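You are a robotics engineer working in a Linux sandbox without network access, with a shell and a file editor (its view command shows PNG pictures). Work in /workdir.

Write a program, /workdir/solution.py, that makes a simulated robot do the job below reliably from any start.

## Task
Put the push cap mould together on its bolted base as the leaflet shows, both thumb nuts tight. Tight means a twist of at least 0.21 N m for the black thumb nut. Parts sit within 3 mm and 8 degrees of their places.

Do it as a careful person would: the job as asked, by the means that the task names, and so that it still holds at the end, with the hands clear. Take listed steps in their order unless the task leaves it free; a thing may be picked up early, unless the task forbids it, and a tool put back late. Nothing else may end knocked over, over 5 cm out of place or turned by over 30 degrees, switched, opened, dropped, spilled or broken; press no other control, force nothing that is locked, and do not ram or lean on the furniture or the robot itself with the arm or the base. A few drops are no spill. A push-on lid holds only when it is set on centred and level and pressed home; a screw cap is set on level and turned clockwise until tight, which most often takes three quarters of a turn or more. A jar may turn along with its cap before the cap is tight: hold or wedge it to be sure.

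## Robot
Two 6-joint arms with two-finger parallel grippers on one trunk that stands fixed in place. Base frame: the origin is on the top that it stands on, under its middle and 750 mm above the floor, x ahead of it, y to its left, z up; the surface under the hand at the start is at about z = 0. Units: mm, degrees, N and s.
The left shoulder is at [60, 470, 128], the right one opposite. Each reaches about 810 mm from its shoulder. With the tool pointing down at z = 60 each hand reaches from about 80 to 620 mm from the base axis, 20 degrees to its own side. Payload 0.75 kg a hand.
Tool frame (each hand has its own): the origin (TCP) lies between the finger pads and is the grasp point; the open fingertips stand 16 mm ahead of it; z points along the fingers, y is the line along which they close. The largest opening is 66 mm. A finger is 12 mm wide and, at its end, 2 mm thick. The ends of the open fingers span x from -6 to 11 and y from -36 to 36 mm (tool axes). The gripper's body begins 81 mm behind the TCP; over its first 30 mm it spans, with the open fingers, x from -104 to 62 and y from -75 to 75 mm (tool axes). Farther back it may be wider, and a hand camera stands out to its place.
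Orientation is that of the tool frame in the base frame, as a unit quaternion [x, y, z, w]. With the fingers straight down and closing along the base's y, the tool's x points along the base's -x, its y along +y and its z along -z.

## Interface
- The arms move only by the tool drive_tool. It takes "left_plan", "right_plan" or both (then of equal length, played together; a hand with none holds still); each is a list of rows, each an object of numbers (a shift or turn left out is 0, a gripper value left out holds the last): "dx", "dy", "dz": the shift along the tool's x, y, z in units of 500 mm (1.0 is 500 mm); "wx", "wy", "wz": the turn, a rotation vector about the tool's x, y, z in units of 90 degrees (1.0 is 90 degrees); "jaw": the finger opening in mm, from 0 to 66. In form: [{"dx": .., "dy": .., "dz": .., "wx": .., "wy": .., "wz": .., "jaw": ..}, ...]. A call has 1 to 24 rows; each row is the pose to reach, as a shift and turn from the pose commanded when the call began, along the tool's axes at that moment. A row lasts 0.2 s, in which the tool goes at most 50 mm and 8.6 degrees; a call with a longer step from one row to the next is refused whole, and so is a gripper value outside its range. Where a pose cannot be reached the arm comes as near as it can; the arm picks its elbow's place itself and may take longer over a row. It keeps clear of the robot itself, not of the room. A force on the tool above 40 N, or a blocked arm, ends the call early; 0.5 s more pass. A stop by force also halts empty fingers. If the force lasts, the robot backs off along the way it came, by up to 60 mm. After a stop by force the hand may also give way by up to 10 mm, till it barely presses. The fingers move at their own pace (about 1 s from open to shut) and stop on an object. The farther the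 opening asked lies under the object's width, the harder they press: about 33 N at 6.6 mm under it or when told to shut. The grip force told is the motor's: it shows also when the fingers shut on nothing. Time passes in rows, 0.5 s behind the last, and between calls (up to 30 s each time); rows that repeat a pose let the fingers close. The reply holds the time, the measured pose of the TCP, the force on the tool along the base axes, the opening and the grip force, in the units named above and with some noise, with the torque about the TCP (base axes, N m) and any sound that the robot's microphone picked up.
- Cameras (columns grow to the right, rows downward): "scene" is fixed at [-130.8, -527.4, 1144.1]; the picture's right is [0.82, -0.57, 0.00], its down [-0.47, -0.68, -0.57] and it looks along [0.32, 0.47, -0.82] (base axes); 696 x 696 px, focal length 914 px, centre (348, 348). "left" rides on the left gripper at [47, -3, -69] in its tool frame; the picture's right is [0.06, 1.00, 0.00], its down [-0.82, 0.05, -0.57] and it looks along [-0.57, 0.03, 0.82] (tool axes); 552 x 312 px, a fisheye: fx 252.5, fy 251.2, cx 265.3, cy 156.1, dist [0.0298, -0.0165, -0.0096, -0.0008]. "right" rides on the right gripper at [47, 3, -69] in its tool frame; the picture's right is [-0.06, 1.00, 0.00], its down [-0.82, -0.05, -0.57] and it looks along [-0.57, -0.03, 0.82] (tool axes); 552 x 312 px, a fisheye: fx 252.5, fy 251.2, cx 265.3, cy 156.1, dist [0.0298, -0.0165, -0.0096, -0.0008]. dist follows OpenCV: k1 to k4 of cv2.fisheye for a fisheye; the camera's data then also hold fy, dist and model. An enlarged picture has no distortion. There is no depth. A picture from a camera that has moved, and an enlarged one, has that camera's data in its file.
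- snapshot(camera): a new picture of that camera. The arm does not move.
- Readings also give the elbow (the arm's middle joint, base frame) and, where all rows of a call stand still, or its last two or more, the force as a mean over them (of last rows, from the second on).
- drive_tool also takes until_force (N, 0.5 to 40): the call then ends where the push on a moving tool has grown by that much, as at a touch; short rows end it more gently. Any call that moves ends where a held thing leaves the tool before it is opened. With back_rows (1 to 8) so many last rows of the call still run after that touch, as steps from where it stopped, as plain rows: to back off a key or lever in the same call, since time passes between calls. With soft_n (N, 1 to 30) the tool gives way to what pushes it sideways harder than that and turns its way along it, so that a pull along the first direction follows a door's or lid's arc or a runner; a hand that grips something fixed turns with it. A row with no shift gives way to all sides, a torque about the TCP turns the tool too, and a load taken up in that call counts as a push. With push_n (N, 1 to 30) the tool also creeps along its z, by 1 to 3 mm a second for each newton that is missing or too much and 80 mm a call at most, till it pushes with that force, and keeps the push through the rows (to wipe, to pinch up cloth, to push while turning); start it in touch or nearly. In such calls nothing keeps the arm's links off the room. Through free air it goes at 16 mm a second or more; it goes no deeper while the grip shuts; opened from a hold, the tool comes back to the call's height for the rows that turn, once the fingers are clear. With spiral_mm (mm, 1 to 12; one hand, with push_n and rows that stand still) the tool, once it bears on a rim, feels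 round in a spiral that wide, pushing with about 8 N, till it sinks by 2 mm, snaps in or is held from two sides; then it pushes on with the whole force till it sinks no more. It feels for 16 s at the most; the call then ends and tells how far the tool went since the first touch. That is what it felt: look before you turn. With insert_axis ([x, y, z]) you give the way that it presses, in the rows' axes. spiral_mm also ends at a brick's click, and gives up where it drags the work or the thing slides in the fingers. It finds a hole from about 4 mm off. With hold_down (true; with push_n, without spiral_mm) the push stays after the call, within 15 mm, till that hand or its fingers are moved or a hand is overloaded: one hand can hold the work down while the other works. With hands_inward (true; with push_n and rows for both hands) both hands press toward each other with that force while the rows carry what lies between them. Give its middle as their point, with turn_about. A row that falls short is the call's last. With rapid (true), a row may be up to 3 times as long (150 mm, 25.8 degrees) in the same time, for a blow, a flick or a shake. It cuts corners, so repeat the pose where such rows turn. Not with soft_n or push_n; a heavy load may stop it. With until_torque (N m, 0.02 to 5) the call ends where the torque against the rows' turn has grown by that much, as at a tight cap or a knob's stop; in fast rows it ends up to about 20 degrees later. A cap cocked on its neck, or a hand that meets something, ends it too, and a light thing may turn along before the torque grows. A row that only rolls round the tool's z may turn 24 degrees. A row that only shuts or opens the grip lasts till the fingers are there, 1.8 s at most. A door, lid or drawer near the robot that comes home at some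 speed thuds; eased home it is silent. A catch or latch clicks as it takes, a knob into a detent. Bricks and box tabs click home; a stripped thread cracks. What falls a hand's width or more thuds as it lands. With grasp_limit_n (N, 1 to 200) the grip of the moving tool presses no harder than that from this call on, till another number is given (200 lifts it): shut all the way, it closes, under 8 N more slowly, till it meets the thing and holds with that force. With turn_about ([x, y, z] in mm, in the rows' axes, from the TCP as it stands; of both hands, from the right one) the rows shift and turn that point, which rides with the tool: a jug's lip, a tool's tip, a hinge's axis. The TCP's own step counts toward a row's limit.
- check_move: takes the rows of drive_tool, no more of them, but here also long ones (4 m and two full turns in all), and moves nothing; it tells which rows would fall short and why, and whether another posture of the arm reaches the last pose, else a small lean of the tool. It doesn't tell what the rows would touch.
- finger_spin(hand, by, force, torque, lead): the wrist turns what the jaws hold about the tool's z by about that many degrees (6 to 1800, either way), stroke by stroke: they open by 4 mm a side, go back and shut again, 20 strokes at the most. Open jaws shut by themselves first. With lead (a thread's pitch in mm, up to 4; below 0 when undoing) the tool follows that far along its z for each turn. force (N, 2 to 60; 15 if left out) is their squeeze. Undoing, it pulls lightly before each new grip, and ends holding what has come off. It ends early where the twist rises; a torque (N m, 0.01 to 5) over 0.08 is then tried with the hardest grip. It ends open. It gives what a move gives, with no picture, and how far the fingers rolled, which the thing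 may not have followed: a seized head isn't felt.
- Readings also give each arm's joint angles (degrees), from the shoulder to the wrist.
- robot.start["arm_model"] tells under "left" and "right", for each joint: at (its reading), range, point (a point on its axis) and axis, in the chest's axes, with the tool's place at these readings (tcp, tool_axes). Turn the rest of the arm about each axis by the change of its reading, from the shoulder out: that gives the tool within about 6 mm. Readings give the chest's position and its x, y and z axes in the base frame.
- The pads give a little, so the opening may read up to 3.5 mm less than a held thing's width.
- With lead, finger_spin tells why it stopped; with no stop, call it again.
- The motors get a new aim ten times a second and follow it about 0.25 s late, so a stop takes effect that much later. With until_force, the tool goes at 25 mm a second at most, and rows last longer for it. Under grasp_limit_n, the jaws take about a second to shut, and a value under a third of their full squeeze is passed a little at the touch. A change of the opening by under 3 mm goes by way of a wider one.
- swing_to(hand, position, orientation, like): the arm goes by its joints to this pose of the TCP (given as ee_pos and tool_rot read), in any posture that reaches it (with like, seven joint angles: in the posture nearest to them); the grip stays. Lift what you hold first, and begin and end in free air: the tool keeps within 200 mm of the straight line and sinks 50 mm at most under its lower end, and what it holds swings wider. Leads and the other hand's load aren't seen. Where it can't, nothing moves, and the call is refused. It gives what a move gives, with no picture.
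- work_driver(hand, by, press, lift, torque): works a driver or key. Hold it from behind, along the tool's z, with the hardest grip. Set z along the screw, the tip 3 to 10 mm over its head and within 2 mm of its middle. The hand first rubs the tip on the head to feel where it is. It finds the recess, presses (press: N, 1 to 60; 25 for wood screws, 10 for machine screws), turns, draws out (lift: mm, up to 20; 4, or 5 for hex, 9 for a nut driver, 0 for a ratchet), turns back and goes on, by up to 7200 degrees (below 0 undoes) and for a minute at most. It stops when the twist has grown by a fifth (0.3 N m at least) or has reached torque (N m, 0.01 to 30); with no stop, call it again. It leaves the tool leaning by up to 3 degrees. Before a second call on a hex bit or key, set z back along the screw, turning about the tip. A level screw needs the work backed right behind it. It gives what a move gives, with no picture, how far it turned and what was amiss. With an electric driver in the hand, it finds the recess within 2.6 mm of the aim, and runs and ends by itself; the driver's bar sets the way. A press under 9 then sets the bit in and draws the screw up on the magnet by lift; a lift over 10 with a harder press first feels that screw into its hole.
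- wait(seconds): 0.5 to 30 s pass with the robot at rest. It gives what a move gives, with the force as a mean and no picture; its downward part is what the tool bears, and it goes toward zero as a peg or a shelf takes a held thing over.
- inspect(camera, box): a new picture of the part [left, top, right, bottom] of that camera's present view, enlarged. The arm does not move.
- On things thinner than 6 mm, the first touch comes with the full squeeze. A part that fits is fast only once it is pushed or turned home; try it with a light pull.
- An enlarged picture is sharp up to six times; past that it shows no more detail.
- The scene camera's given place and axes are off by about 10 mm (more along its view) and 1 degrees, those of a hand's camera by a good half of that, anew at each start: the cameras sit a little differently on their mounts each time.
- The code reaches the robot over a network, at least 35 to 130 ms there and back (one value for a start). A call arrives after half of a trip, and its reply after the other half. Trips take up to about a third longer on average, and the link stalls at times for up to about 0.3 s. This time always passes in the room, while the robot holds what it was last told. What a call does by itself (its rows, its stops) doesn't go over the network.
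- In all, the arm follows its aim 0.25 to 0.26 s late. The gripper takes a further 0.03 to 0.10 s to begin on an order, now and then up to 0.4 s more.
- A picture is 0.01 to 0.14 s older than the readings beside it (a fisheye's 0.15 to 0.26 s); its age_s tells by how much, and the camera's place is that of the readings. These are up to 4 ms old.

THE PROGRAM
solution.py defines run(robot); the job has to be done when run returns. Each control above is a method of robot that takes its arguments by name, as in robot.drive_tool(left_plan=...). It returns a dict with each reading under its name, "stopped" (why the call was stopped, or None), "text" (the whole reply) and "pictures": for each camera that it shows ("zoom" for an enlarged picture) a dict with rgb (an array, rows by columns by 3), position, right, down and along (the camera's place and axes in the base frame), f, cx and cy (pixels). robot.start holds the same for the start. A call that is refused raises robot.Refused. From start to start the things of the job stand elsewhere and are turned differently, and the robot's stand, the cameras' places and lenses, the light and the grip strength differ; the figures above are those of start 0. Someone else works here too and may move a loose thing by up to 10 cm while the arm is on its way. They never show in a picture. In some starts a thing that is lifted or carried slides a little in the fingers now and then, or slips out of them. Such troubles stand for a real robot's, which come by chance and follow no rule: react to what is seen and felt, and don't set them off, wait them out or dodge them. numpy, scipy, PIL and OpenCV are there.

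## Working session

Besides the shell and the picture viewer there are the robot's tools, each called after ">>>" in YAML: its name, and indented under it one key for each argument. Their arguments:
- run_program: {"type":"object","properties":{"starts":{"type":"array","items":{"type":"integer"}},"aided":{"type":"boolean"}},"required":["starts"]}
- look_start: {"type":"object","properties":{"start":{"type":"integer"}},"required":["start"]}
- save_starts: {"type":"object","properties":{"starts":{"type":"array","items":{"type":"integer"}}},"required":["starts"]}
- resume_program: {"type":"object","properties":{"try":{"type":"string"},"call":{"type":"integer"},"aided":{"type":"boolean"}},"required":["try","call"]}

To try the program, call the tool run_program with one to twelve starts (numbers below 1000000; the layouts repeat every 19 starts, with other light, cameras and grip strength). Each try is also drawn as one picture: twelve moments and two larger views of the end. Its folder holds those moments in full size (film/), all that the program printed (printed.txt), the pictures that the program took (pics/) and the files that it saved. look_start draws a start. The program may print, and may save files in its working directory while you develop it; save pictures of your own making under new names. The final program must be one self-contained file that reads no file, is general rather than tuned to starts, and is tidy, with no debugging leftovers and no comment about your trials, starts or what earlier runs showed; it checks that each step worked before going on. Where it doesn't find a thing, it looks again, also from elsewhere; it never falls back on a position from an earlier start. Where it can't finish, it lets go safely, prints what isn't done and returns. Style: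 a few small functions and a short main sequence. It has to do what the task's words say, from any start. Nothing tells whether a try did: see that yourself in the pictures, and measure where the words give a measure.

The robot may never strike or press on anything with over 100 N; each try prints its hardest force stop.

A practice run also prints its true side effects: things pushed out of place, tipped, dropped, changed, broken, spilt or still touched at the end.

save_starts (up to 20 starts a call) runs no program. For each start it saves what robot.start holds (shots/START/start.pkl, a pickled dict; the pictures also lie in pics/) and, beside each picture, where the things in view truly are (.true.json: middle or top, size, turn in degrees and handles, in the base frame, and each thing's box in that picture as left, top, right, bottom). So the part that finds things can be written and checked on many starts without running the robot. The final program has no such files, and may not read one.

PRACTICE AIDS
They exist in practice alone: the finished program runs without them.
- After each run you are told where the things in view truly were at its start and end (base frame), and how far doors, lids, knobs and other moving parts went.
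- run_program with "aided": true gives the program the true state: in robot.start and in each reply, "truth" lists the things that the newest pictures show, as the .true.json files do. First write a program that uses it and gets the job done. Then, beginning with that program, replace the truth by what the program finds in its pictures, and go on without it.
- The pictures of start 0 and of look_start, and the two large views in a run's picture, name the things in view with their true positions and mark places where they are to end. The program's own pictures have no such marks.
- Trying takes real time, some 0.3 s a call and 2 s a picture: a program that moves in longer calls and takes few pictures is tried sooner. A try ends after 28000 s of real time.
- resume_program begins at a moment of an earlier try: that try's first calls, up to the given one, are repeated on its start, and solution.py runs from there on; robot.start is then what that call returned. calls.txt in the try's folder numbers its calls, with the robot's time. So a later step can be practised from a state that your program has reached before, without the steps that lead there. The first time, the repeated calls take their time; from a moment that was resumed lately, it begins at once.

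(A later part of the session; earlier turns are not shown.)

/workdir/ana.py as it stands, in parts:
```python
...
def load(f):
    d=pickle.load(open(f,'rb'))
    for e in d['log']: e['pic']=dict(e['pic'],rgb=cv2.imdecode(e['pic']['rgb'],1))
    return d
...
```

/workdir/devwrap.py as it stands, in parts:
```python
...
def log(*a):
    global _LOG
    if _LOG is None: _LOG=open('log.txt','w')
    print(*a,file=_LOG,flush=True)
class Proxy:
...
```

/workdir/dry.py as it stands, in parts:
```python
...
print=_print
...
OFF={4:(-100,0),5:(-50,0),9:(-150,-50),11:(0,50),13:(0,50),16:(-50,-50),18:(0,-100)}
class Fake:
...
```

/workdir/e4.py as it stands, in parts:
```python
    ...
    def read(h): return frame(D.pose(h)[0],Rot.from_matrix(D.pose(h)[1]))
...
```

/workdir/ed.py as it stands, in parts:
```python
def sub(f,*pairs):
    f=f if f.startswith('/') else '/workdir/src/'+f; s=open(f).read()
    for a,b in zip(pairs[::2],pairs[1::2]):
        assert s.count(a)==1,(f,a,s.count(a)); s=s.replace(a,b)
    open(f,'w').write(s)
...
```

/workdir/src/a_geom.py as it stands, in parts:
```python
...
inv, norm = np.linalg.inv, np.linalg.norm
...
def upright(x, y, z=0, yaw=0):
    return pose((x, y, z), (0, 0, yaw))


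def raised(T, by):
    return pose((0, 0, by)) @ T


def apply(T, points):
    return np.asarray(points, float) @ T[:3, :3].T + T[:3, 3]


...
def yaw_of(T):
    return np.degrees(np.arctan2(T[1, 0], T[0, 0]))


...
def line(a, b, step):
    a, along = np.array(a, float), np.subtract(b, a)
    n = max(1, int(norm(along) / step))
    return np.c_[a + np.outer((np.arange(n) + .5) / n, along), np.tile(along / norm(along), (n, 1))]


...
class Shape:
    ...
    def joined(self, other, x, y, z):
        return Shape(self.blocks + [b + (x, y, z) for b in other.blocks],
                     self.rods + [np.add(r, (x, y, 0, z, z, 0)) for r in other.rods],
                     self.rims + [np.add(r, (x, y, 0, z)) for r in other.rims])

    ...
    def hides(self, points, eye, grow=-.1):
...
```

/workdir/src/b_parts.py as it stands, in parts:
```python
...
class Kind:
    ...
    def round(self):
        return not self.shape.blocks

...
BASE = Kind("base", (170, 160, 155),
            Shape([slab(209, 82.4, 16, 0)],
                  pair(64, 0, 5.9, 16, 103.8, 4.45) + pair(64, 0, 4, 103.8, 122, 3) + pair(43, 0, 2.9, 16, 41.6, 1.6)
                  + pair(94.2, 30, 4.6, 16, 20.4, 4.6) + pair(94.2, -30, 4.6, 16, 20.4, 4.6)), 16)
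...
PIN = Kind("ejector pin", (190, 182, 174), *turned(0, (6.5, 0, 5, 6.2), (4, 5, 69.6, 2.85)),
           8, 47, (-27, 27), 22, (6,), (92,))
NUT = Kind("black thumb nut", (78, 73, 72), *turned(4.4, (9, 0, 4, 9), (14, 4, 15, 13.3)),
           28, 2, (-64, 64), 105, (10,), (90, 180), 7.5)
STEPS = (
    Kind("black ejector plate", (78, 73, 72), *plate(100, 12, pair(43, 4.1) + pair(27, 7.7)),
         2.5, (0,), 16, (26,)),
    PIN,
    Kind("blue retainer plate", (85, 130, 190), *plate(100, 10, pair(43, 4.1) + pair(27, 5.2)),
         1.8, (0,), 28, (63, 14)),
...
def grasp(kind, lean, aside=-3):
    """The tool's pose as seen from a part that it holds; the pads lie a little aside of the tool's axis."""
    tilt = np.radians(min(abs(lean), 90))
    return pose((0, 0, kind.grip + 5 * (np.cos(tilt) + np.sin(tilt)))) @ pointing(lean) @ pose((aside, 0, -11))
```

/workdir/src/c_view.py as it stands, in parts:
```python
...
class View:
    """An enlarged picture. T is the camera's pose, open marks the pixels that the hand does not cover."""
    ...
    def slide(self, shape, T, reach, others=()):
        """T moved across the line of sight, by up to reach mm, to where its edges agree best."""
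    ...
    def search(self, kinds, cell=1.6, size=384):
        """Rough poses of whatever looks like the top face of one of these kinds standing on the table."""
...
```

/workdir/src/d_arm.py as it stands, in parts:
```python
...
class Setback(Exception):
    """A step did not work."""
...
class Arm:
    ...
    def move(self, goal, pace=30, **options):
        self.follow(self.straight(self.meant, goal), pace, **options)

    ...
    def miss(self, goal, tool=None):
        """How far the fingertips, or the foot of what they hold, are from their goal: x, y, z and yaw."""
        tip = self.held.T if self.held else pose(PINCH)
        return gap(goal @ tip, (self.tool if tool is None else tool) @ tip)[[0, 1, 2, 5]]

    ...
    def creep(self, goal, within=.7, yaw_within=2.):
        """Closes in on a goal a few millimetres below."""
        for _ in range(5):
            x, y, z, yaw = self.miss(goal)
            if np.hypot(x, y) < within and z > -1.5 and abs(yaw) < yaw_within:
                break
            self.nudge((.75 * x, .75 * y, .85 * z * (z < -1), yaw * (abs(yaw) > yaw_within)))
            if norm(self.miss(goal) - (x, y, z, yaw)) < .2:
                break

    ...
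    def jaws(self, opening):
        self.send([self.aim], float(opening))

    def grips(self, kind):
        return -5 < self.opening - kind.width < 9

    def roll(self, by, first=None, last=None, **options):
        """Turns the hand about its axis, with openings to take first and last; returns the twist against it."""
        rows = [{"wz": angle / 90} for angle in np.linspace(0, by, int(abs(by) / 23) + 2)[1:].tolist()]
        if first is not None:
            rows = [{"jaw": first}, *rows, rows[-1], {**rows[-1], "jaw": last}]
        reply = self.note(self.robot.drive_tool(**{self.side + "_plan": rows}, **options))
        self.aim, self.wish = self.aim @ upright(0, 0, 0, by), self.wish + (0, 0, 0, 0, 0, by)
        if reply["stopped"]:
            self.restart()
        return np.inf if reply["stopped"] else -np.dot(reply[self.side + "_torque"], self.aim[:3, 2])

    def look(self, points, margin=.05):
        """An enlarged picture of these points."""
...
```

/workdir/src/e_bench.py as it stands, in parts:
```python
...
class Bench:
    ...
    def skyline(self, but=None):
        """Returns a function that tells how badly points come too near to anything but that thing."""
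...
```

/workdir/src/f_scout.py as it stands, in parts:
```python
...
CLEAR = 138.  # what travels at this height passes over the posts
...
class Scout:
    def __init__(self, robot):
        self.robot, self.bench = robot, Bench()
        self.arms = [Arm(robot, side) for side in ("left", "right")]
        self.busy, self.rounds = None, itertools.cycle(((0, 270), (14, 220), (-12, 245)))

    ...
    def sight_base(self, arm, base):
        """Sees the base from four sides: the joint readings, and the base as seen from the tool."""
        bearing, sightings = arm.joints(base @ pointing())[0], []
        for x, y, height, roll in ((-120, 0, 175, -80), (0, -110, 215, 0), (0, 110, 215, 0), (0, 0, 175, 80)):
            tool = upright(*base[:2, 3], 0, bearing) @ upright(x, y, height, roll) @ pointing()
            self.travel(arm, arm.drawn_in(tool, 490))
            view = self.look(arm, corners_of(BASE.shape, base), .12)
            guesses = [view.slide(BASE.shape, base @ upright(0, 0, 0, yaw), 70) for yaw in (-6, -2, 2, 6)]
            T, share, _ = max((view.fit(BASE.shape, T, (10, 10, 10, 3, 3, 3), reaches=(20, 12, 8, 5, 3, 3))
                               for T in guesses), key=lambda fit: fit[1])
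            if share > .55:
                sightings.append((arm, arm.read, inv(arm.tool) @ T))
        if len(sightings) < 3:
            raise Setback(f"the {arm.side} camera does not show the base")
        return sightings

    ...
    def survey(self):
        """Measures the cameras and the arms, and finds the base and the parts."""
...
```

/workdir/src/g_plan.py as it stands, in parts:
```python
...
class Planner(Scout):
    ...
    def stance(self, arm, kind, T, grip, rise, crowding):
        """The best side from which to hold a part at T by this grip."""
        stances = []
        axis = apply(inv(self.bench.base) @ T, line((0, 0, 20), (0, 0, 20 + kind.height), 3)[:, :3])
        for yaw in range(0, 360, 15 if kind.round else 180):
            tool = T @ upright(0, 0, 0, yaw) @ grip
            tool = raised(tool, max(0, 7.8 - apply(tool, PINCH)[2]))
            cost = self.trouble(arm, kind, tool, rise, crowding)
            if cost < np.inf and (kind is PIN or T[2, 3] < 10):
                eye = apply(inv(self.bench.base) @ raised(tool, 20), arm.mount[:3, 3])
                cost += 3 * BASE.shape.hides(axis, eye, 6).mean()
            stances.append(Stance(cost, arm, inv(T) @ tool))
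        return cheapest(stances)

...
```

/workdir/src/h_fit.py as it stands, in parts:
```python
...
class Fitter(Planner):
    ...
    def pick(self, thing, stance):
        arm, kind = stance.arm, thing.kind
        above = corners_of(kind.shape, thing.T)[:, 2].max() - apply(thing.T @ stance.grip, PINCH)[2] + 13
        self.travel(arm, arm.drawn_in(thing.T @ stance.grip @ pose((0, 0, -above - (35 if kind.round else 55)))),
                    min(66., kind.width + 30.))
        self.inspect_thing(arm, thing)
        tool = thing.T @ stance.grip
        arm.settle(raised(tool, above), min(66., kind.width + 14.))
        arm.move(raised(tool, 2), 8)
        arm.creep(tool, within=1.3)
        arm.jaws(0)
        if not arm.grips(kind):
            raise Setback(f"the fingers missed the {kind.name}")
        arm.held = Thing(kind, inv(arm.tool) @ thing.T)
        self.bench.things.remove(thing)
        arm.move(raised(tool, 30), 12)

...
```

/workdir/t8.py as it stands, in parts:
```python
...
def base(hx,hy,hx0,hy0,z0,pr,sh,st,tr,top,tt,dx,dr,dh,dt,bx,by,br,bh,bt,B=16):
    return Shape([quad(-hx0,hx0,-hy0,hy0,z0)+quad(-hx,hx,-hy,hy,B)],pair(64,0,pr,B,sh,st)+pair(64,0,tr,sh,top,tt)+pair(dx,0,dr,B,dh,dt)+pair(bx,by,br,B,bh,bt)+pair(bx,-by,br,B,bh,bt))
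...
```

View /workdir/v/a.jpg

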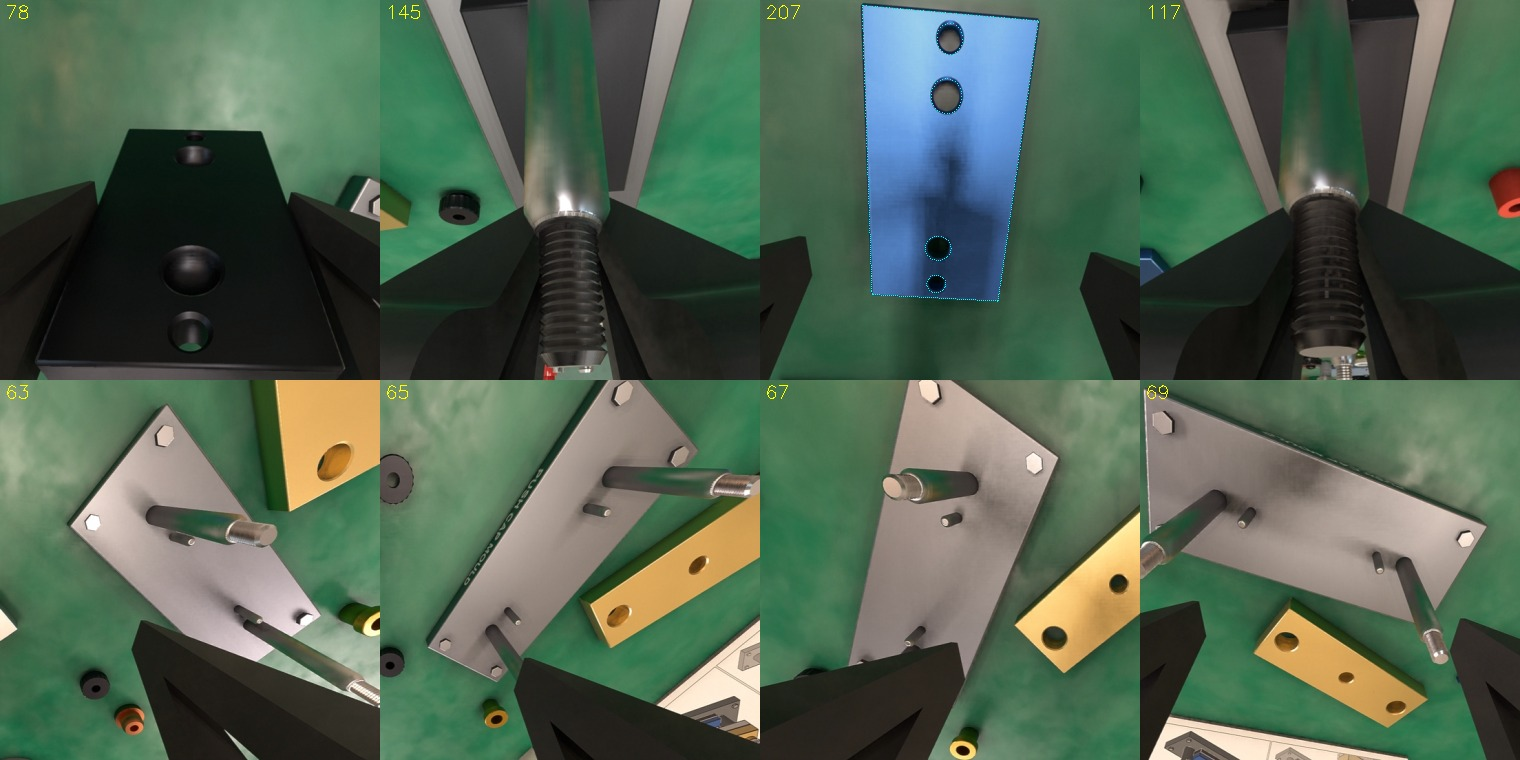

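```bash
cd /workdir && for s in 49 51; do grep -E "^PART|^PLAN|SETBACK|hold|CONFIRM|mould " runs/030_start$s/log.txt | sed -n '1,32p' | cut -c1-150; echo; done; cat ana.py | head -40; cat dry.py | head -50
```

```text
PART black ejector plate 0 call 69 real 206 cpu 31 [0.3  0.58 0.41 0.02 0.05 0.2 ] [0.21 0.48 0.37 0.01 0.04 0.21]
PLAN black ejector plate [197. 508.   0.] left c1.0 lean20 left c0.6 lean6
SETBACK #78 part 1 the black ejector plate does not lie in the fingers as it should
PLAN black ejector plate [180. 160.   0.] left c0.1 lean6 None
    hold 0.84 [-0.58  0.56  0.41  0.23 -0.14 -0.14]
    mould [ 0.88 -0.41  0.29 -0.28 -0.35 -0.11] doff [ 0.04  0.14 -0.24 -0.18  0.31  0.01]
    hold 0.80 [-0.18 -0.01  3.49  0.18  0.2   0.08]
  CONFIRM True
PART ejector pin -27 call 118 real 284 cpu 37 [0.29 0.64 0.36 0.02 0.05 0.21] [0.21 0.48 0.37 0.01 0.04 0.21]
PLAN ejector pin [ 480. -146.    4.] right c1.3 lean-28 None
    hold 0.14 [ 0.27 -0.69 -0.13 -0.16  4.16  0.09]
    mould [ 2.7   0.63 -0.09  0.6  -0.42 -0.13] doff [ 0.14  0.06 -0.24  0.03  0.57  0.18]
SETBACK #145 part 2 the ejector pin does not lie in the fingers as it should
    hold 0.73 [-0.18 -0.03 -0.1   0.2  -4.7  -0.11]
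PLAN ejector pin [ 240. -120.    0.] left c0.8 lean-20 None
    hold 0.61 [ 0.1   1.62 -0.62 -0.39 -0.43  0.14]
    mould [ 1.25 -1.09  0.53  0.18 -0.33 -0.06] doff [ 0.1  -0.14  0.26 -0.31  0.    0.12]
    hold 0.56 [-0.04 -0.    0.05 -0.34  0.49  0.13]
  CONFIRM True
PART ejector pin 27 call 179 real 372 cpu 45 [0.35 0.65 0.35 0.02 0.05 0.21] [0.23 0.53 0.39 0.01 0.05 0.21]
PLAN ejector pin [479. -96.   4.] right c2.1 lean-36 None
    hold 0.71 [ 0.51 -0.12 -0.72 -0.28 -1.19  0.2 ]
    mould [ 4.38 -0.87 -0.69 -0.08 -1.02 -0.27] doff [ 0.09 -0.11 -0.05  0.89  0.25 -0.32]
    hold 0.59 [ 0.23 -0.02 -0.2  -0.07  0.51  0.04]
  CONFIRM True
PART blue retainer plate 0 call 204 real 408 cpu 46 [0.32 0.65 0.35 0.03 0.05 0.19] [0.21 0.57 0.39 0.01 0.05 0.21]
PLAN blue retainer plate [335. 313.   0.] left c0.2 lean6 None
SETBACK #211 part 4 stopped in row 4 (left hand): the force on the tool passed its limit at 40 N (the readings are from after the stop); the commanded
PLAN blue retainer plate [336. 312.   0.] left c0.7 lean6 None
SETBACK #216 part 4 the blue retainer plate is not where it was
PLAN blue retainer plate [399. 283.   0.] left c0.2 lean6 None
    hold 0.71 [ 0.35  0.63 -0.59  0.28  0.87  0.67]

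PART black ejector plate 0 call 69 real 182 cpu 31 [0.28 0.52 0.32 0.02 0.03 0.19] [0.26 0.48 0.31 0.02 0.05 0.25]
PLAN black ejector plate [229. 356.   0.] left c0.2 lean6 None
    hold 0.85 [-0.68  0.41 -0.79  0.49  1.09 -0.  ]
    mould [ 1.1   0.14 -0.29 -0.13 -0.43  0.01] doff [ 0.07  0.05 -0.25 -0.24  0.31  0.16]
    hold 0.80 [-0.03 -0.01 -0.01 -0.04  0.09 -0.07]
  CONFIRM True
PART ejector pin -27 call 95 real 219 cpu 32 [0.27 0.61 0.35 0.02 0.03 0.19] [0.26 0.48 0.31 0.02 0.05 0.25]
PLAN ejector pin [ 487. -145.    4.] right c1.3 lean-28 None
    hold 0.36 [ 1.22  0.74  1.43 -0.19 -1.41  0.09]
    mould [ 1.02  0.94 -0.54  0.22 -0.19  0.09] doff [ 0.02 -0.1   0.02 -0.    0.26  0.19]
SETBACK #117 part 2 the ejector pin does not lie in the fingers as it should
    hold 0.76 [ 0.72  0.03  1.12 -0.08  0.01  0.04]
PLAN ejector pin [ 280. -140.    0.] left c1.4 lean-28 None
    hold 0.73 [-0.89  0.32 -0.51 -0.17 -0.35  0.09]
    mould [ 2.02  0.6   1.17  0.3  -0.32  0.86] doff [-0.17 -0.01  0.2  -0.44 -0.1   0.77]
    hold 0.64 [ 0.15 -0.03 -0.23  0.07 -0.02 -0.03]
  CONFIRM True
PART ejector pin 27 call 150 real 304 cpu 39 [0.25 0.64 0.32 0.02 0.03 0.21] [0.29 0.57 0.31 0.02 0.06 0.23]
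PLAN ejector pin [486. -95.   4.] right c2.1 lean-36 None
    hold 0.72 [ 0.39 -0.    0.24 -0.03 -0.83  0.02]
    mould [ 1.52  0.45 -0.48  0.05 -0.51 -0.58] doff [-0.02 -0.15  0.08  0.59  0.18 -0.67]
    hold 0.57 [ 0.09 -0.01 -0.1  -0.01 -0.2   0.01]
  CONFIRM True
PART blue retainer plate 0 call 177 real 339 cpu 41 [0.26 0.64 0.35 0.02 0.03 0.21] [0.28 0.64 0.3  0.02 0.06 0.21]
PLAN blue retainer plate [489. 270.   0.] left c0.3 lean6 None
    hold 0.74 [ 1.09  0.27  3.19  0.3  -0.32 -0.04]
    mould [ 0.45 -0.58  1.15 -0.2  -0.55 -0.02] doff [ 0.23  0.17 -0.15 -0.27  0.22  0.28]
    hold 0.70 [-0.12 -0.24  0.61 -0.26 -0.6  -0.12]
  CONFIRM True
PART red buffer -27 call 206 real 382 cpu 44 [0.31 0.67 0.39 0.02 0.03 0.25] [0.25 0.64 0.3  0.02 0.06 0.21]
PLAN red buffer [201. 166.   0.] left c0.0 lean-0 None
    hold 0.91 [-0.4  -0.35  0.27 -0.18 -0.11 -0.  ]

import pickle, numpy as np, cv2
from scipy.spatial.transform import Rotation as Rot
np.set_printoptions(precision=2, suppress=True, linewidth=200)
def load(f):
    d=pickle.load(open(f,'rb'))
    for e in d['log']: e['pic']=dict(e['pic'],rgb=cv2.imdecode(e['pic']['rgb'],1))
    return d
def proj(c,P):
    d=np.asarray(P,float)-c['position']; z=d@c['along']
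    return np.stack([c['cx']+c['f']*(d@c['right'])/z,c['cy']+c['f']*(d@c['down'])/z],-1)-.5
def rect(c,o,ex,ey,w,h,s,grid=10):
    u,v=np.meshgrid((np.arange(int(w*s))+.5)/s-w/2,(np.arange(int(h*s))+.5)/s-h/2)
    P=np.array(o)+u[...,None]*ex+v[...,None]*ey
    m=proj(c,P).astype('f4'); im=cv2.remap(c['rgb'],m,None,cv2.INTER_CUBIC)
    if grid:
        for a in np.arange(-300,300,grid):
            for b in np.arange(-300,300,grid):
                cv2.circle(im,(int((a+w/2)*s),int((b+h/2)*s)),2 if a==0 or b==0 else 1,(255,0,255),-1)
    return im
def tile(ims,cols):
    h=max(i.shape[0] for i in ims); w=max(i.shape[1] for i in ims)
    out=np.zeros((h*((len(ims)+cols-1)//cols),w*cols,3),'u1')
    for k,i in enumerate(ims): out[k//cols*h:k//cols*h+i.shape[0],k%cols*w:k%cols*w+i.shape[1]]=i
    return out
def show(im,f='v/a.jpg'): cv2.imwrite(f,im[...,::-1],[cv2.IMWRITE_JPEG_QUALITY,92])
import sys,os,json,glob
for f in sorted(glob.glob('/workdir/src/*.py'))+['/workdir/devwrap.py']: exec(compile(open(f).read(),f,'exec'))
print=_print
os.makedirs('/tmp/dry',exist_ok=True); os.chdir('/tmp/dry')
def layout(s):
    T={}
    for f in glob.glob(f'/workdir/shots/{s}/pics/*.true.json'):
        for t in _things(json.load(open(f))): T[tuple(t['centre'])]=t
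    return list(T.values())
OFF={4:(-100,0),5:(-50,0),9:(-150,-50),11:(0,50),13:(0,50),16:(-50,-50),18:(0,-100)}
class Fake:
    class Refused(Exception): pass
    def __init__(s,n):
        s.start=pickle.load(open(f'/workdir/shots/{n}/start.pkl','rb')); s.start['truth']=layout(n); s.r={k:v for k,v in s.start.items() if k!='pictures'}; s.r['text']=''
        s.a={h:Arm(s,h) for h in('left','right')}
    def drive_tool(s,**kw):
        for h,a in s.a.items():
            if h+'_plan' not in kw: continue
            A=a.aim; assert len(kw[h+'_plan'])<=24
            for row in kw[h+'_plan']:
                x=np.array([row.get(k,0) for k in("dx","dy","dz","wx","wy","wz")]); T=A@pose(x[:3]*500,x[3:]*90); g=gap(T,a.aim)
                assert norm(g[:3])<50 and norm(g[3:])<(8.6 if 'dx' in row else 24),g
                a.aim=T; q=a.joints(T)
                if norm(a.wrist(T))>600 or abs(q[5])>174 or q[4]>126: print('LIMIT',q,norm(a.wrist(T)))
                c=q-a.lead(q)*1.2; a.read=np.clip(a.read,c-a.slack*1.2,c+a.slack*1.2); s.r['time_s']+=.2
                if 'jaw' in row: s.r[h+'_opening']=row['jaw'] or Fake.width-2
            T=a.place(a.read); s.r[h+'_ee_pos']=(T[:3,3]+np.random.randn(3)*.1).round(1); s.r[h+'_tool_rot']=Rotation.from_matrix(T[:3,:3]).as_quat().round(3)
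        s.r['time_s']+=.6; return dict(s.r)
    def check_move(s,**k): return dict(s.r,text="")
    def inspect(s,camera,box):
        assert 0<=box[0]<box[2]<=552 and 0<=box[1]<box[3]<=312; log('box',box)
        return dict(pictures=dict(zoom=dict(rgb=np.zeros((20,20,3),'u1'),f=400,cx=10,cy=10)))
View.fit=lambda v,s,g,*a,**k:(g,1,np.eye(6)); View.slide=lambda v,s,T,*a:T; View.proof=lambda *a:1; View.agreement=lambda *a:np.ones(9)
wrap(Fitter,'pick',before=lambda f,t,s:setattr(Fake,'width',t.kind.width))
def _plan(r,f,t,*a): print(t.kind.name.split()[-1][:3],r[0].arm.side[0]+'%d'%round(np.degrees(np.arcsin(r[0].grip[2,0]))),'%.1f'%r[0].cost,'>'*bool(r[1]),end='; ')
wrap(Fitter,'plan',_plan)
if __name__=='__main__':
  for n in map(int,sys.argv[1:]):
    P=Proxy(Fake(n)); f=Fitter(P); o=np.array(OFF.get(n,(0,0))); b=f.bench; print('\nS',n,end=' ')
    f.park(f.arms[1]); [f.glance(a,f.outpost(a,r,q+t,h)) for a in f.arms for r,q in VIEWPOINTS for t,h in [next(f.rounds)]]; f.calibrate(upright(*(o+(305,50)),0,90))
    P.truth0=[t for t in P.truth0 if 'pin' not in t['name']]+[dict(name='ejector pin',centre=[480+o[0],y+o[1],39],foot_top_z=[4,73],yaw=0) for y in(-150,-200)]; P.calls=[]; truth_stock(f,[])
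    g=b.ground[...,:2]-o; b.bright=b.covered=(g[...,0]>540)&(abs(g[...,1]-70)<210); b.bare=~b.bright&(g[...,0]>0)
    Fitter.tighten=lambda *a:.4; Fitter.run_down=lambda *a:.15; b.wanted={k:len(b.stock(k)) for k in b.wanted}
    for k,x in ORDER:
        try:
            if any(t.kind is k for t in b.things): f.fit_part(k,x)
            else: b.mould=b.mould.joined(k.shape,x,0,k.level)
        except Defeat as e: print('DEFEAT',e)
    f.persist(f.withdraw)
    print('calls',P.n,'t',round(P.last['time_s']),'cpu',round(_time.process_time()))
```

```bash
cd /workdir && cat > t34.py <<'E'
import sys
sys.argv=sys.argv[:1]
exec(open('/workdir/dry.py').read().split("if __name__")[0])
for n in (0,4,5,9,11,16,18):
    P=Proxy(Fake(n)); f=Fitter(P); o=np.array(OFF.get(n,(0,0))); b=f.bench
    b.base=upright(*(o+(305,50)),0,90); b.mould=b.mould.joined(STEPS[0].shape,0,0,16); b.bare[:]=True
    for x in (-27,27):
        seat=b.base@upright(x,0,22); cr=b.skyline(); print(n,x,end=': ')
        for lean in (-12,-20,-28,-36):
            a=f.arms[1]; s=f.stance(a,PIN,seat,grasp(PIN,lean),CLEAR-22,cr); tool=seat@s.grip
            axis=apply(inv(b.base)@seat,line((0,0,20),(0,0,90),3)[:,:3]); eye=apply(inv(b.base)@raised(tool,20),a.mount[:3,3])
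            print('%d c%.1f y%.0f h%.1f/%.1f'%(lean,s.cost,yaw_of(tool),BASE.shape.hides(axis,eye,6).mean(),BASE.shape.hides(axis,eye,1).mean()),end=' | ')
        print(); b.mould=b.mould.joined(PIN.shape,x,0,22)
E
python3 t34.py
```

```text
0 -27: -12 c1.0 y-105 h0.1/0.0 | -20 c3.1 y-90 h1.0/0.7 | -28 c3.7 y-90 h1.0/0.9 | -36 c3.5 y180 h0.0/0.0 | 
0 27: -12 cinf y-90 h0.0/0.0 | -20 cinf y-90 h0.0/0.0 | -28 c0.0 y-120 h0.0/0.0 | -36 c0.0 y-120 h0.0/0.0 | 
4 -27: -12 c0.9 y-105 h0.1/0.0 | -20 c3.1 y-90 h1.0/0.7 | -28 c3.6 y-90 h1.0/0.9 | -36 c2.0 y165 h0.0/0.0 | 
4 27: -12 cinf y-90 h0.0/0.0 | -20 c0.0 y-105 h0.0/0.0 | -28 c0.1 y-120 h0.0/0.0 | -36 c0.2 y-120 h0.0/0.0 | 
5 -27: -12 c1.0 y-105 h0.2/0.0 | -20 c3.1 y-90 h1.0/0.7 | -28 c3.7 y-90 h1.0/0.9 | -36 c2.1 y165 h0.0/0.0 | 
5 27: -12 cinf y-90 h0.0/0.0 | -20 c0.3 y-105 h0.0/0.0 | -28 c0.0 y-120 h0.0/0.0 | -36 c0.1 y-120 h0.0/0.0 | 
9 -27: -12 c0.7 y-105 h0.1/0.0 | -20 c1.0 y135 h0.0/0.0 | -28 c1.1 y150 h0.0/0.0 | -36 c1.3 y150 h0.0/0.0 | 
9 27: -12 c0.0 y-105 h0.0/0.0 | -20 c0.0 y-105 h0.0/0.0 | -28 c0.2 y-120 h0.0/0.0 | -36 c0.5 y-120 h0.0/0.0 | 
11 -27: -12 cinf y-90 h0.8/0.5 | -20 cinf y-90 h1.0/0.7 | -28 c3.7 y-90 h1.0/0.9 | -36 c3.9 y-90 h1.0/1.0 | 
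11 27: -12 cinf y-90 h0.0/0.0 | -20 cinf y-90 h0.0/0.0 | -28 cinf y-90 h0.0/0.0 | -36 c0.3 y-120 h0.0/0.0 | 
16 -27: -12 c0.9 y-105 h0.1/0.0 | -20 c1.2 y135 h0.0/0.0 | -28 c1.0 y150 h0.0/0.0 | -36 c1.3 y150 h0.0/0.0 | 
16 27: -12 c0.0 y-105 h0.0/0.0 | -20 c0.0 y-105 h0.0/0.0 | -28 c0.0 y-120 h0.0/0.0 | -36 c0.1 y-120 h0.0/0.0 | 
18 -27: -12 c0.8 y120 h0.0/0.0 | -20 c0.8 y135 h0.0/0.0 | -28 c1.0 y150 h0.0/0.0 | -36 c1.3 y135 h0.0/0.0 | 
18 27: -12 c0.0 y-120 h0.0/0.0 | -20 c0.0 y-120 h0.0/0.0 | -28 c0.0 y-120 h0.0/0.0 | -36 c0.0 y-120 h0.0/0.0 | 
```

```bash
cd /workdir && cat > replay.py <<'E'
import sys,os,glob
for f in sorted(glob.glob('/workdir/src/*.py')): exec(compile(open(f).read(),f,'exec'))
import pickle
np.set_printoptions(precision=2,suppress=True,linewidth=200)
class Replay:
    class Refused(Exception): pass
    def __init__(s,run):
        d=pickle.load(open(f'/workdir/runs/{run}/log.pkl','rb')); s.calls=d['calls']; s.start=d['start']; s.n=0; s.d=d
    def nxt(s):
        return next(i for i in range(s.n,len(s.calls)) if s.calls[i][0]=='inspect')
    def drive_tool(s,**k): return dict(s.calls[s.nxt()-1][2],stopped=None,text='')
    def inspect(s,**k):
        s.n=s.nxt()+1; p=s.calls[s.n-1][2]['pic']; return dict(pictures=dict(zoom=dict(p,rgb=cv2.imdecode(p['rgb'],1))))
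E
cat > t35.py <<'E'
exec(open('/workdir/replay.py').read())
R=Replay(sys.argv[1]); f=Fitter(R)
fit=View.fit
def vf(v,shape,g,*a,**k):
    r=fit(v,shape,g,*a,**k)
    if len(k.get('reaches',()))==6: print(R.n,'%.2f'%r[1],r[0][:3,3].round(),round(yaw_of(r[0]),1),end=' | ' if vf.k%4<3 else '\n'); vf.k+=1
    return r
vf.k=0; View.fit=vf
cal=f.calibrate
def c(b): print('base',b[:2,3],yaw_of(b),[a.mount[:3,3] for a in f.arms]); cal(b); sys.exit()
f.calibrate=c
f.survey()
E
python3 t35.py 030_start48 2>&1 | tail -22 | cut -c1-200
```

```text
56 0.37 [301.  37.  -7.] 89.4 | 56 0.77 [302.  38.  -8.] 91.1 | 56 0.78 [302.  38.  -8.] 91.1 | 56 0.78 [302.  38.  -8.] 91.1
58 0.14 [298.  37. -16.] 87.4 | 58 0.40 [301.  39.  -8.] 91.0 | 58 0.38 [301.  40.  -6.] 91.0 | 58 0.36 [301.  38.  -7.] 91.4
63 0.13 [299.  53.   3.] 87.3 | 63 0.39 [296.  50.  -5.] 93.8 | 63 0.41 [296.  51.  -4.] 93.8 | 63 0.28 [297.  51.   2.] 94.3
65 0.43 [285.  57.  -4.] 91.0 | 65 0.75 [285.  56.  -8.] 92.1 | 65 0.75 [285.  56.  -8.] 92.1 | 65 0.39 [285.  57.  -9.] 91.6
67 0.37 [291.  49.   6.] 92.8 | 67 0.48 [291.  53.   5.] 92.8 | 67 0.50 [293.  40.  11.] 92.5 | 67 0.21 [300.  19.  25.] 96.7
69 0.23 [287.  49.  -1.] 90.8 | 69 0.35 [289.  49.  -0.] 93.0 | 69 0.72 [290.  50.  -1.] 92.8 | 69 0.72 [290.  50.  -1.] 92.8
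Traceback (most recent call last):
  File "/workdir/t35.py", line 12, in <module>
    f.survey()
    ~~~~~~~~^^
  File "/workdir/src/f_scout.py", line 116, in survey
    self.calibrate(self.find_base(views))
    ~~~~~~~~~~~~~~^^^^^^^^^^^^^^^^^^^^^^^
  File "/workdir/t35.py", line 10, in c
    def c(b): print('base',b[:2,3],yaw_of(b),[a.mount[:3,3] for a in f.arms]); cal(b); sys.exit()
                                                                               ~~~^^^
  File "/workdir/src/f_scout.py", line 97, in calibrate
    sightings = [s for arm in self.arms[::-1] for s in self.sight_base(arm, base)]
                                                       ~~~~~~~~~~~~~~~^^^^^^^^^^^
  File "/workdir/src/f_scout.py", line 92, in sight_base
    raise Setback(f"the {arm.side} camera does not show the base")
Setback: the left camera does not show the base
```

```bash
cd /workdir && cat > t35.py <<'E'
exec(open('/workdir/replay.py').read())
import time
out=[]
for run in sorted(glob.glob('runs/030_*')+glob.glob('runs/027_*')):
    R=Replay(run[5:]); f=Fitter(R); look=f.look
    def c(b):
        def l(*a): v=look(*a); out.append((run[-2:],R.calls[R.n-1][2]['pic'],v.T,np.packbits(v.open>.5),b)); return v
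        f.look=l
        for a in f.arms[::-1]:
            with contextlib.suppress(Setback): f.sight_base(a,b)
        raise Defeat
    f.calibrate=c
    with contextlib.suppress(Defeat): f.survey()
pickle.dump(out,open('/tmp/sight.pkl','wb')); print(len(out))
E
time python3 t35.py
cat > t36.py <<'E'
exec(open('/workdir/replay.py').read())
import time
res=[]
for run,p,T,op,base in pickle.load(open('/tmp/sight.pkl','rb')):
    v=View(dict(p,rgb=cv2.imdecode(p['rgb'],1)),T); v.open=np.unpackbits(op)[:v.open.size].reshape(v.open.shape).astype('f4')
    def go(gs): return max((v.fit(BASE.shape,v.slide(BASE.shape,g,70),(10,10,10,3,3,3),reaches=(20,12,8,5,3,3)) for g in gs),key=lambda r:r[1])
    A=go([base@upright(0,0,0,y) for y in(-6,-2,2,6)])
    B=go([base@upright(0,0,z,y) for y in(-6,-2,2,6) for z in(-10,0,10)]) if A[1]<.65 else A
    C=go([A[0]@upright(0,0,z,y) for y in(-1.5,0,1.5) for z in(-5,0,5)]) if A[1]<.65 else A
    res.append((A[1],B[1],C[1]))
    if A[1]<.65: print(run,np.array(res[-1]))
print((np.array(res)<=.55).sum(0),len(res))
E
time python3 t36.py
```

```text
176
19 [0.58 0.58 0.58]
28 [0.64 0.64 0.65]
28 [0.62 0.62 0.62]
29 [0.41 0.41 0.76]
39 [0.47 0.75 0.75]
39 [0.47 0.82 0.8 ]
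43 [0.41 0.69 0.69]
43 [0.62 0.62 0.62]
43 [0.65 0.65 0.66]
45 [0.62 0.62 0.62]
48 [0.4  0.42 0.75]
48 [0.41 0.42 0.74]
48 [0.5  0.74 0.68]
[7 3 0] 176
real	2m27.131s
user	2m19.923s
sys	0m7.352s

real	0m44.357s
user	0m44.161s
sys	0m0.320s
```

```bash
cd /workdir && cat > t37.py <<'E'
import glob,re,numpy as np
A=[];B=[]
for f in glob.glob('runs/0[23][07]_*/log.txt'):
    if '020' in f: continue
    L=open(f).read().split('\n')
    for i,l in enumerate(L):
        if ' p8 ' in l:
            e=float(re.search(r'err \[(.*?)\]',l).group(1).split()[2])+2; A.append(e)
            for m in L[i:i+8]:
                if 'crept' in m: B.append(float(re.search(r'\[(.*?)\]',m).group(1).split()[2])); break
            if e>6.5 or B[-1]>3: print(f[5:16],l[:90],B[-1])
print(len(A),np.percentile(A,[0,5,50,95,99,100]),np.percentile(B,[0,5,50,95,99,100]))
E
python3 t37.py | tail -30
```

```text
027_start29   #75 t142 l p8 [531.9 405.9  24.6] err [ 1.9  1.7  4.8 -0.1 -0.5  0.2] F [1.9, -1.2, 3.8] 0.11
027_start29   #279 t415 r p8 [ 586.  -258.2   51.7] err [ 2.   1.3  6.2  0.3 -0.7  0.1] F [3.3, 0.8, 3 0.11
030_start55   #601 t984 r p8 [306.  -12.7 133.6] err [ 2.   1.1  5.6  0.3 -0.3  0. ] F [6.0, 10.3, 2.8 -6.48
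030_start52   #575 t956 l p8 [220.9 -72.   23.4] err [ 1.6 -1.1  4.2 -0.5 -0.3 -0. ] F [0.1, -1.7, 7.7 3.07
030_start49   #209 t368 l p8 [336.5 307.8  26.6] err [ 1.  -0.2  6.6 -0.4 -0.6 -0. ] F [-3.8, 0.5, 20. -1.2
570 [-3.9    0.     2.2    4.9    6.331  8.6  ] [-6.48  -1.744  0.28   1.37   1.49   3.07 ]
```

```bash
cd /workdir && cat ed.py && python3 - <<'E'
from ed import *
sub('src/f_scout.py','''            guesses = [view.slide(BASE.shape, base @ upright(0, 0, 0, yaw), 70) for yaw in (-6, -2, 2, 6)]
            T, share, _ = max((view.fit(BASE.shape, T, (10, 10, 10, 3, 3, 3), reaches=(20, 12, 8, 5, 3, 3))
                               for T in guesses), key=lambda fit: fit[1])
''','''            T = base
            for yaws, heights in (((-6, -2, 2, 6), (0,)), ((-1.5, 0, 1.5), (-5, 0, 5))):
                guesses = [view.slide(BASE.shape, T @ upright(0, 0, z, yaw), 70) for yaw in yaws for z in heights]
                T, share, _ = max((view.fit(BASE.shape, guess, (10, 10, 10, 3, 3, 3), reaches=(20, 12, 8, 5, 3, 3))
                                   for guess in guesses), key=lambda fit: fit[1])
''')
E
grep -n "for yaws" src/f_scout.py
```

```text
def sub(f,*pairs):
    f=f if f.startswith('/') else '/workdir/src/'+f; s=open(f).read()
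    for a,b in zip(pairs[::2],pairs[1::2]):
        assert s.count(a)==1,(f,a,s.count(a)); s=s.replace(a,b)
    open(f,'w').write(s)
def redef(f,name,text):
    """replaces a function or method"""
    import ast
    f='/workdir/src/'+f; s=open(f).read(); L=s.split('\n')
    n=[x for x in ast.walk(ast.parse(s)) if isinstance(x,ast.FunctionDef) and x.name==name]; assert len(n)==1,(name,len(n))
    L[n[0].lineno-1:n[0].end_lineno+(not text)]=text.strip('\n').split('\n') if text else []
    open(f,'w').write('\n'.join(L))Traceback (most recent call last):
  File "<stdin>", line 2, in <module>
  File "/workdir/ed.py", line 2, in sub
    f=f if f.startswith('/') else '/workdir/src/'+f; s=open(f).read()
                                                       ~~~~^^^
FileNotFoundError: [Errno 2] No such file or directory: '/workdir/src/src/f_scout.py'
```

```bash
cd /workdir && mkdir -p bak && cp -r src bak/src030 && python3 - <<'E'
from ed import *
sub('f_scout.py','''            guesses = [view.slide(BASE.shape, base @ upright(0, 0, 0, yaw), 70) for yaw in (-6, -2, 2, 6)]
            T, share, _ = max((view.fit(BASE.shape, T, (10, 10, 10, 3, 3, 3), reaches=(20, 12, 8, 5, 3, 3))
                               for T in guesses), key=lambda fit: fit[1])
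''','''            T = base
            for yaws, heights in (((-6, -2, 2, 6), (0,)), ((-1.5, 0, 1.5), (-5, 0, 5))):
                guesses = [view.slide(BASE.shape, T @ upright(0, 0, z, yaw), 70) for yaw in yaws for z in heights]
                T, share, _ = max((view.fit(BASE.shape, guess, (10, 10, 10, 3, 3, 3), reaches=(20, 12, 8, 5, 3, 3))
                                   for guess in guesses), key=lambda fit: fit[1])
''','((0, 270), (14, 220), (-12, 245))','((0, 270), (-13, 220), (-6, 245))')
sub('g_plan.py','''                cost += 3 * BASE.shape.hides(axis, eye, 6).mean()
''','''                cost += 3 * BASE.shape.hides(axis, eye, 6).mean() + 12 * BASE.shape.hides(axis, eye, 1).mean() ** 2
''')
sub('d_arm.py','''(x, y, z, yaw)) < .2:''','''(x, y, z, yaw)) < max(.2, -z / 8):''')
sub('h_fit.py','''        arm.move(raised(tool, 2), 8)
        arm.creep(tool, within=1.3)
        arm.jaws(0)
        if not arm.grips(kind):
            raise Setback(f"the fingers missed the {kind.name}")
''','''        arm.take(kind, tool)
''','''        arm.move(raised(tool, 2), 8)
        arm.creep(tool, within=1.3)
        arm.jaws(0)
        if not arm.grips(NUT):
            raise Setback("the fingers missed the thumb nut")
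''','''        arm.take(NUT, tool)
''')
sub('d_arm.py','''    def roll(self''','''    def take(self, kind, tool):
        """Comes down over a part and shuts the fingers on it."""
        self.move(raised(tool, 2), 8)
        self.creep(tool, within=1.3)
        if self.miss(tool)[2] < -6:
            raise Setback(f"the fingers were held up on their way to the {kind.name}")
        self.jaws(0)
        if not self.grips(kind):
            raise Setback(f"the fingers missed the {kind.name}")

    def roll(self''')
E
./build.sh x4.py && python3 dry.py 11 0 2>&1 | cut -c1-400
```

```text
ok 1513

S 11 pla l6 1.6 ; pin r-12 0.2 >; pin l-12 0.2 ; pin r-36 2.1 ; pla l6 0.2 ; buf l0 0.0 ; buf l0 0.0 ; spa r-20 1.4 ; spa l-12 0.3 ; pla l0 0.4 ; cor r-20 0.7 ; cor l-12 0.2 ; pla l0 0.1 ; bus l0 0.0 ; bus l0 0.0 ; bus r0 0.0 >; bus l0 0.0 ; nut r-12 0.2 ; calls 465 t 694 cpu 15

S 0 pla l6 0.1 ; pin r-12 0.2 ; pin r-28 1.3 ; pla l6 1.0 ; buf l0 0.0 ; buf l0 0.0 ; spa r0 0.0 ; spa l0 0.0 ; pla l0 0.0 ; cor r-12 0.2 ; cor r0 0.1 >; cor l0 0.0 ; pla l-12 0.3 ; bus r0 0.0 ; bus r-12 0.3 >; bus l0 0.0 ; bus r-12 0.2 ; nut r0 0.0 ; calls 463 t 673 cpu 31
```

>>> run_program:
  starts: [0,9,13,16]
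  aided: true

```text
start 0: the program ran to its end; ended at 637 s after 300 calls; force stops 0; side effects: none; picture: runs/031_start0/film.png
truly, at the start (base frame, mm): black ejector plate middle [232.0, 248.0, 6.0], turned 88.0 degrees; blue retainer plate middle [215.0, 447.0, 5.0], turned -29.0 degrees; silver core plate middle [465.0, 365.0, 8.0], turned 11.0 degrees; gold cavity plate middle [475.0, 76.0, 10.0], turned 108.0 degrees; ejector pin middle [480.0, -150.0, 39.0], turned -90.0 degrees; red buffer middle [202.0, 118.0, 11.0], turned -169.0 degrees; grey spacer middle [383.0, 165.0, 22.0], turned -23.0 degrees; copper core middle [377.0, -30.0, 11.0], turned -19.0 degrees; brass guide bush middle [424.0, -114.0, 13.0], turned -163.0 degrees; ejector pin middle [480.0, -200.0, 39.0], turned -90.0 degrees; red buffer middle [229.0, 363.0, 11.0], turned 156.0 degrees; grey spacer middle [156.0, -82.0, 22.0], turned 69.0 degrees; copper core middle [369.0, -95.0, 11.0], turned 90.0 degrees; brass guide bush middle [484.0, -56.0, 13.0], turned -13.0 degrees; steel sprue bush middle [153.0, -138.0, 16.0], turned -110.0 degrees; black thumb nut middle [188.0, 54.0, 8.0], turned -147.0 degrees
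truly, at the end (base frame, mm): black ejector plate middle [232.0, 248.0, 6.0], turned 88.0 degrees; blue retainer plate middle [215.0, 447.0, 5.0], turned -29.0 degrees; silver core plate middle [465.0, 365.0, 8.0], turned 11.0 degrees; gold cavity plate middle [475.0, 76.0, 10.0], turned 108.0 degrees; ejector pin middle [480.0, -150.0, 39.0], turned -90.0 degrees; red buffer middle [203.0, 116.0, 11.0], turned -174.0 degrees; grey spacer middle [379.0, -282.0, 22.0], turned -30.0 degrees; copper core middle [377.0, -30.0, 11.0], turned -19.0 degrees; brass guide bush middle [325.0, 198.0, 13.0], turned 75.0 degrees; ejector pin middle [480.0, -200.0, 39.0], turned -90.0 degrees; red buffer middle [229.0, 363.0, 11.0], turned 156.0 degrees; grey spacer middle [156.0, -82.0, 22.0], turned 69.0 degrees; copper core middle [261.0, -141.0, 11.0], turned -136.0 degrees; brass guide bush middle [484.0, -56.0, 13.0], turned -13.0 degrees; steel sprue bush middle [200.0, -121.0, 16.0], turned -132.0 degrees; black thumb nut middle [164.0, 77.0, 8.0], turned -54.0 degrees
ok FAIL FAIL FAIL ok ok FAIL

start 9: the program ran to its end; ended at 587 s after 294 calls; force stops 0; side effects: none; picture: runs/031_start9/film.png
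truly, at the start (base frame, mm): black ejector plate middle [208.0, 360.0, 6.0], turned 92.0 degrees; blue retainer plate middle [-56.0, 242.0, 5.0], turned 18.0 degrees; silver core plate middle [311.0, 283.0, 8.0], turned -111.0 degrees; gold cavity plate middle [324.0, 11.0, 10.0], turned 101.0 degrees; ejector pin middle [330.0, -200.0, 39.0], turned -90.0 degrees; red buffer middle [73.0, 27.0, 11.0], turned -96.0 degrees; grey spacer middle [13.0, -200.0, 22.0], turned -10.0 degrees; copper core middle [104.0, -334.0, 11.0], turned 58.0 degrees; brass guide bush middle [227.0, -381.0, 13.0], turned 47.0 degrees; ejector pin middle [330.0, -250.0, 39.0], turned -90.0 degrees; red buffer middle [191.0, 147.0, 11.0], turned 132.0 degrees; grey spacer middle [221.0, -141.0, 22.0], turned -164.0 degrees; copper core middle [63.0, -272.0, 11.0], turned 83.0 degrees; brass guide bush middle [164.0, -189.0, 13.0], turned -176.0 degrees; steel sprue bush middle [231.0, -264.0, 16.0], turned -58.0 degrees; black thumb nut middle [170.0, -347.0, 8.0], turned -12.0 degrees
truly, at the end (base frame, mm): black ejector plate middle [208.0, 360.0, 6.0], turned 92.0 degrees; blue retainer plate middle [-56.0, 242.0, 5.0], turned 18.0 degrees; silver core plate middle [361.0, 368.0, 8.0], turned -113.0 degrees; gold cavity plate middle [324.0, 11.0, 10.0], turned 101.0 degrees; ejector pin middle [414.0, -447.0, 35.0], turned 125.0 degrees; red buffer middle [73.0, 27.0, 11.0], turned -96.0 degrees; grey spacer middle [13.0, -200.0, 22.0], turned -10.0 degrees; copper core middle [104.0, -334.0, 11.0], turned 58.0 degrees; brass guide bush middle [-143.0, -159.0, 13.0], turned -175.0 degrees; ejector pin middle [330.0, -250.0, 39.0], turned -90.0 degrees; red buffer middle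 [191.0, 147.0, 11.0], turned 132.0 degrees; grey spacer middle [217.0, -142.0, 22.0], turned -102.0 degrees; copper core middle [413.0, -386.0, 11.0], turned 21.0 degrees; brass guide bush middle [164.0, -189.0, 13.0], turned -176.0 degrees; steel sprue bush middle [276.0, -144.0, 16.0], turned -92.0 degrees; black thumb nut middle [170.0, -347.0, 8.0], turned -12.0 degrees
ok FAIL FAIL FAIL ok FAIL ok

start 13: the program ran to its end; ended at 794 s after 396 calls; force stops 0; side effects: none; picture: runs/031_start13/film.png
truly, at the start (base frame, mm): black ejector plate middle [231.0, 354.0, 6.0], turned 23.0 degrees; blue retainer plate middle [488.0, 265.0, 5.0], turned -97.0 degrees; silver core plate middle [462.0, 451.0, 8.0], turned -11.0 degrees; gold cavity plate middle [488.0, 87.0, 10.0], turned -90.0 degrees; ejector pin middle [480.0, -100.0, 39.0], turned -90.0 degrees; red buffer middle [240.0, 568.0, 11.0], turned -140.0 degrees; grey spacer middle [329.0, 275.0, 22.0], turned 80.0 degrees; copper core middle [339.0, -113.0, 11.0], turned -165.0 degrees; brass guide bush middle [347.0, -262.0, 13.0], turned -131.0 degrees; ejector pin middle [480.0, -150.0, 39.0], turned -90.0 degrees; red buffer middle [200.0, 160.0, 11.0], turned 110.0 degrees; grey spacer middle [428.0, 135.0, 22.0], turned 76.0 degrees; copper core middle [217.0, 17.0, 11.0], turned -4.0 degrees; brass guide bush middle [196.0, 88.0, 13.0], turned -11.0 degrees; steel sprue bush middle [355.0, -166.0, 16.0], turned 41.0 degrees; black thumb nut middle [318.0, -56.0, 8.0], turned -180.0 degrees
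truly, at the end (base frame, mm): 
ok FAIL FAIL ok ok ok ok

start 16: the program ran to its end; ended at 611 s after 303 calls; force stops 0; side effects: none; picture: runs/031_start16/film.png
truly, at the start (base frame, mm): black ejector plate middle [154.0, 247.0, 6.0], turned -104.0 degrees; blue retainer plate middle [325.0, 161.0, 5.0], turned -123.0 degrees; silver core plate middle [403.0, 318.0, 8.0], turned -66.0 degrees; gold cavity plate middle [400.0, -67.0, 10.0], turned -135.0 degrees; ejector pin middle [430.0, -200.0, 39.0], turned -90.0 degrees; red buffer middle [262.0, 379.0, 11.0], turned -60.0 degrees; grey spacer middle [385.0, 51.0, 22.0], turned -64.0 degrees; copper core middle [145.0, -224.0, 11.0], turned 38.0 degrees; brass guide bush middle [351.0, -173.0, 13.0], turned 100.0 degrees; ejector pin middle [430.0, -250.0, 39.0], turned -90.0 degrees; red buffer middle [227.0, 301.0, 11.0], turned 75.0 degrees; grey spacer middle [311.0, -279.0, 22.0], turned 53.0 degrees; copper core middle [24.0, -182.0, 11.0], turned -43.0 degrees; brass guide bush middle [504.0, -280.0, 13.0], turned -167.0 degrees; steel sprue bush middle [211.0, -383.0, 16.0], turned -147.0 degrees; black thumb nut middle [150.0, -95.0, 8.0], turned 130.0 degrees
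truly, at the end (base frame, mm): black ejector plate middle [154.0, 247.0, 6.0], turned -104.0 degrees; blue retainer plate middle [325.0, 161.0, 5.0], turned -123.0 degrees; silver core plate middle [403.0, 318.0, 8.0], turned -66.0 degrees; gold cavity plate middle [400.0, -67.0, 10.0], turned -135.0 degrees; ejector pin middle [430.0, -200.0, 39.0], turned -90.0 degrees; red buffer middle [262.0, 379.0, 11.0], turned -60.0 degrees; grey spacer middle [328.0, -26.0, 22.0], turned -77.0 degrees; copper core middle [121.0, 63.0, 11.0], turned -101.0 degrees; brass guide bush middle [81.0, -97.0, 13.0], turned 97.0 degrees; ejector pin middle [242.0, 183.0, 35.0], turned -109.0 degrees; red buffer middle [424.0, -396.0, 11.0], turned 176.0 degrees; grey spacer middle [311.0, -279.0, 22.0], turned 53.0 degrees; copper core middle [24.0, -182.0, 11.0], turned -43.0 degrees; steel sprue bush middle [283.0, -158.0, 16.0], turned -122.0 degrees; black thumb nut middle [141.0, -77.0, 8.0], turned 63.0 degrees; black thumb nut middle [237.0, -215.0, 8.0], turned -26.0 degrees
ok FAIL FAIL FAIL FAIL ok ok
```

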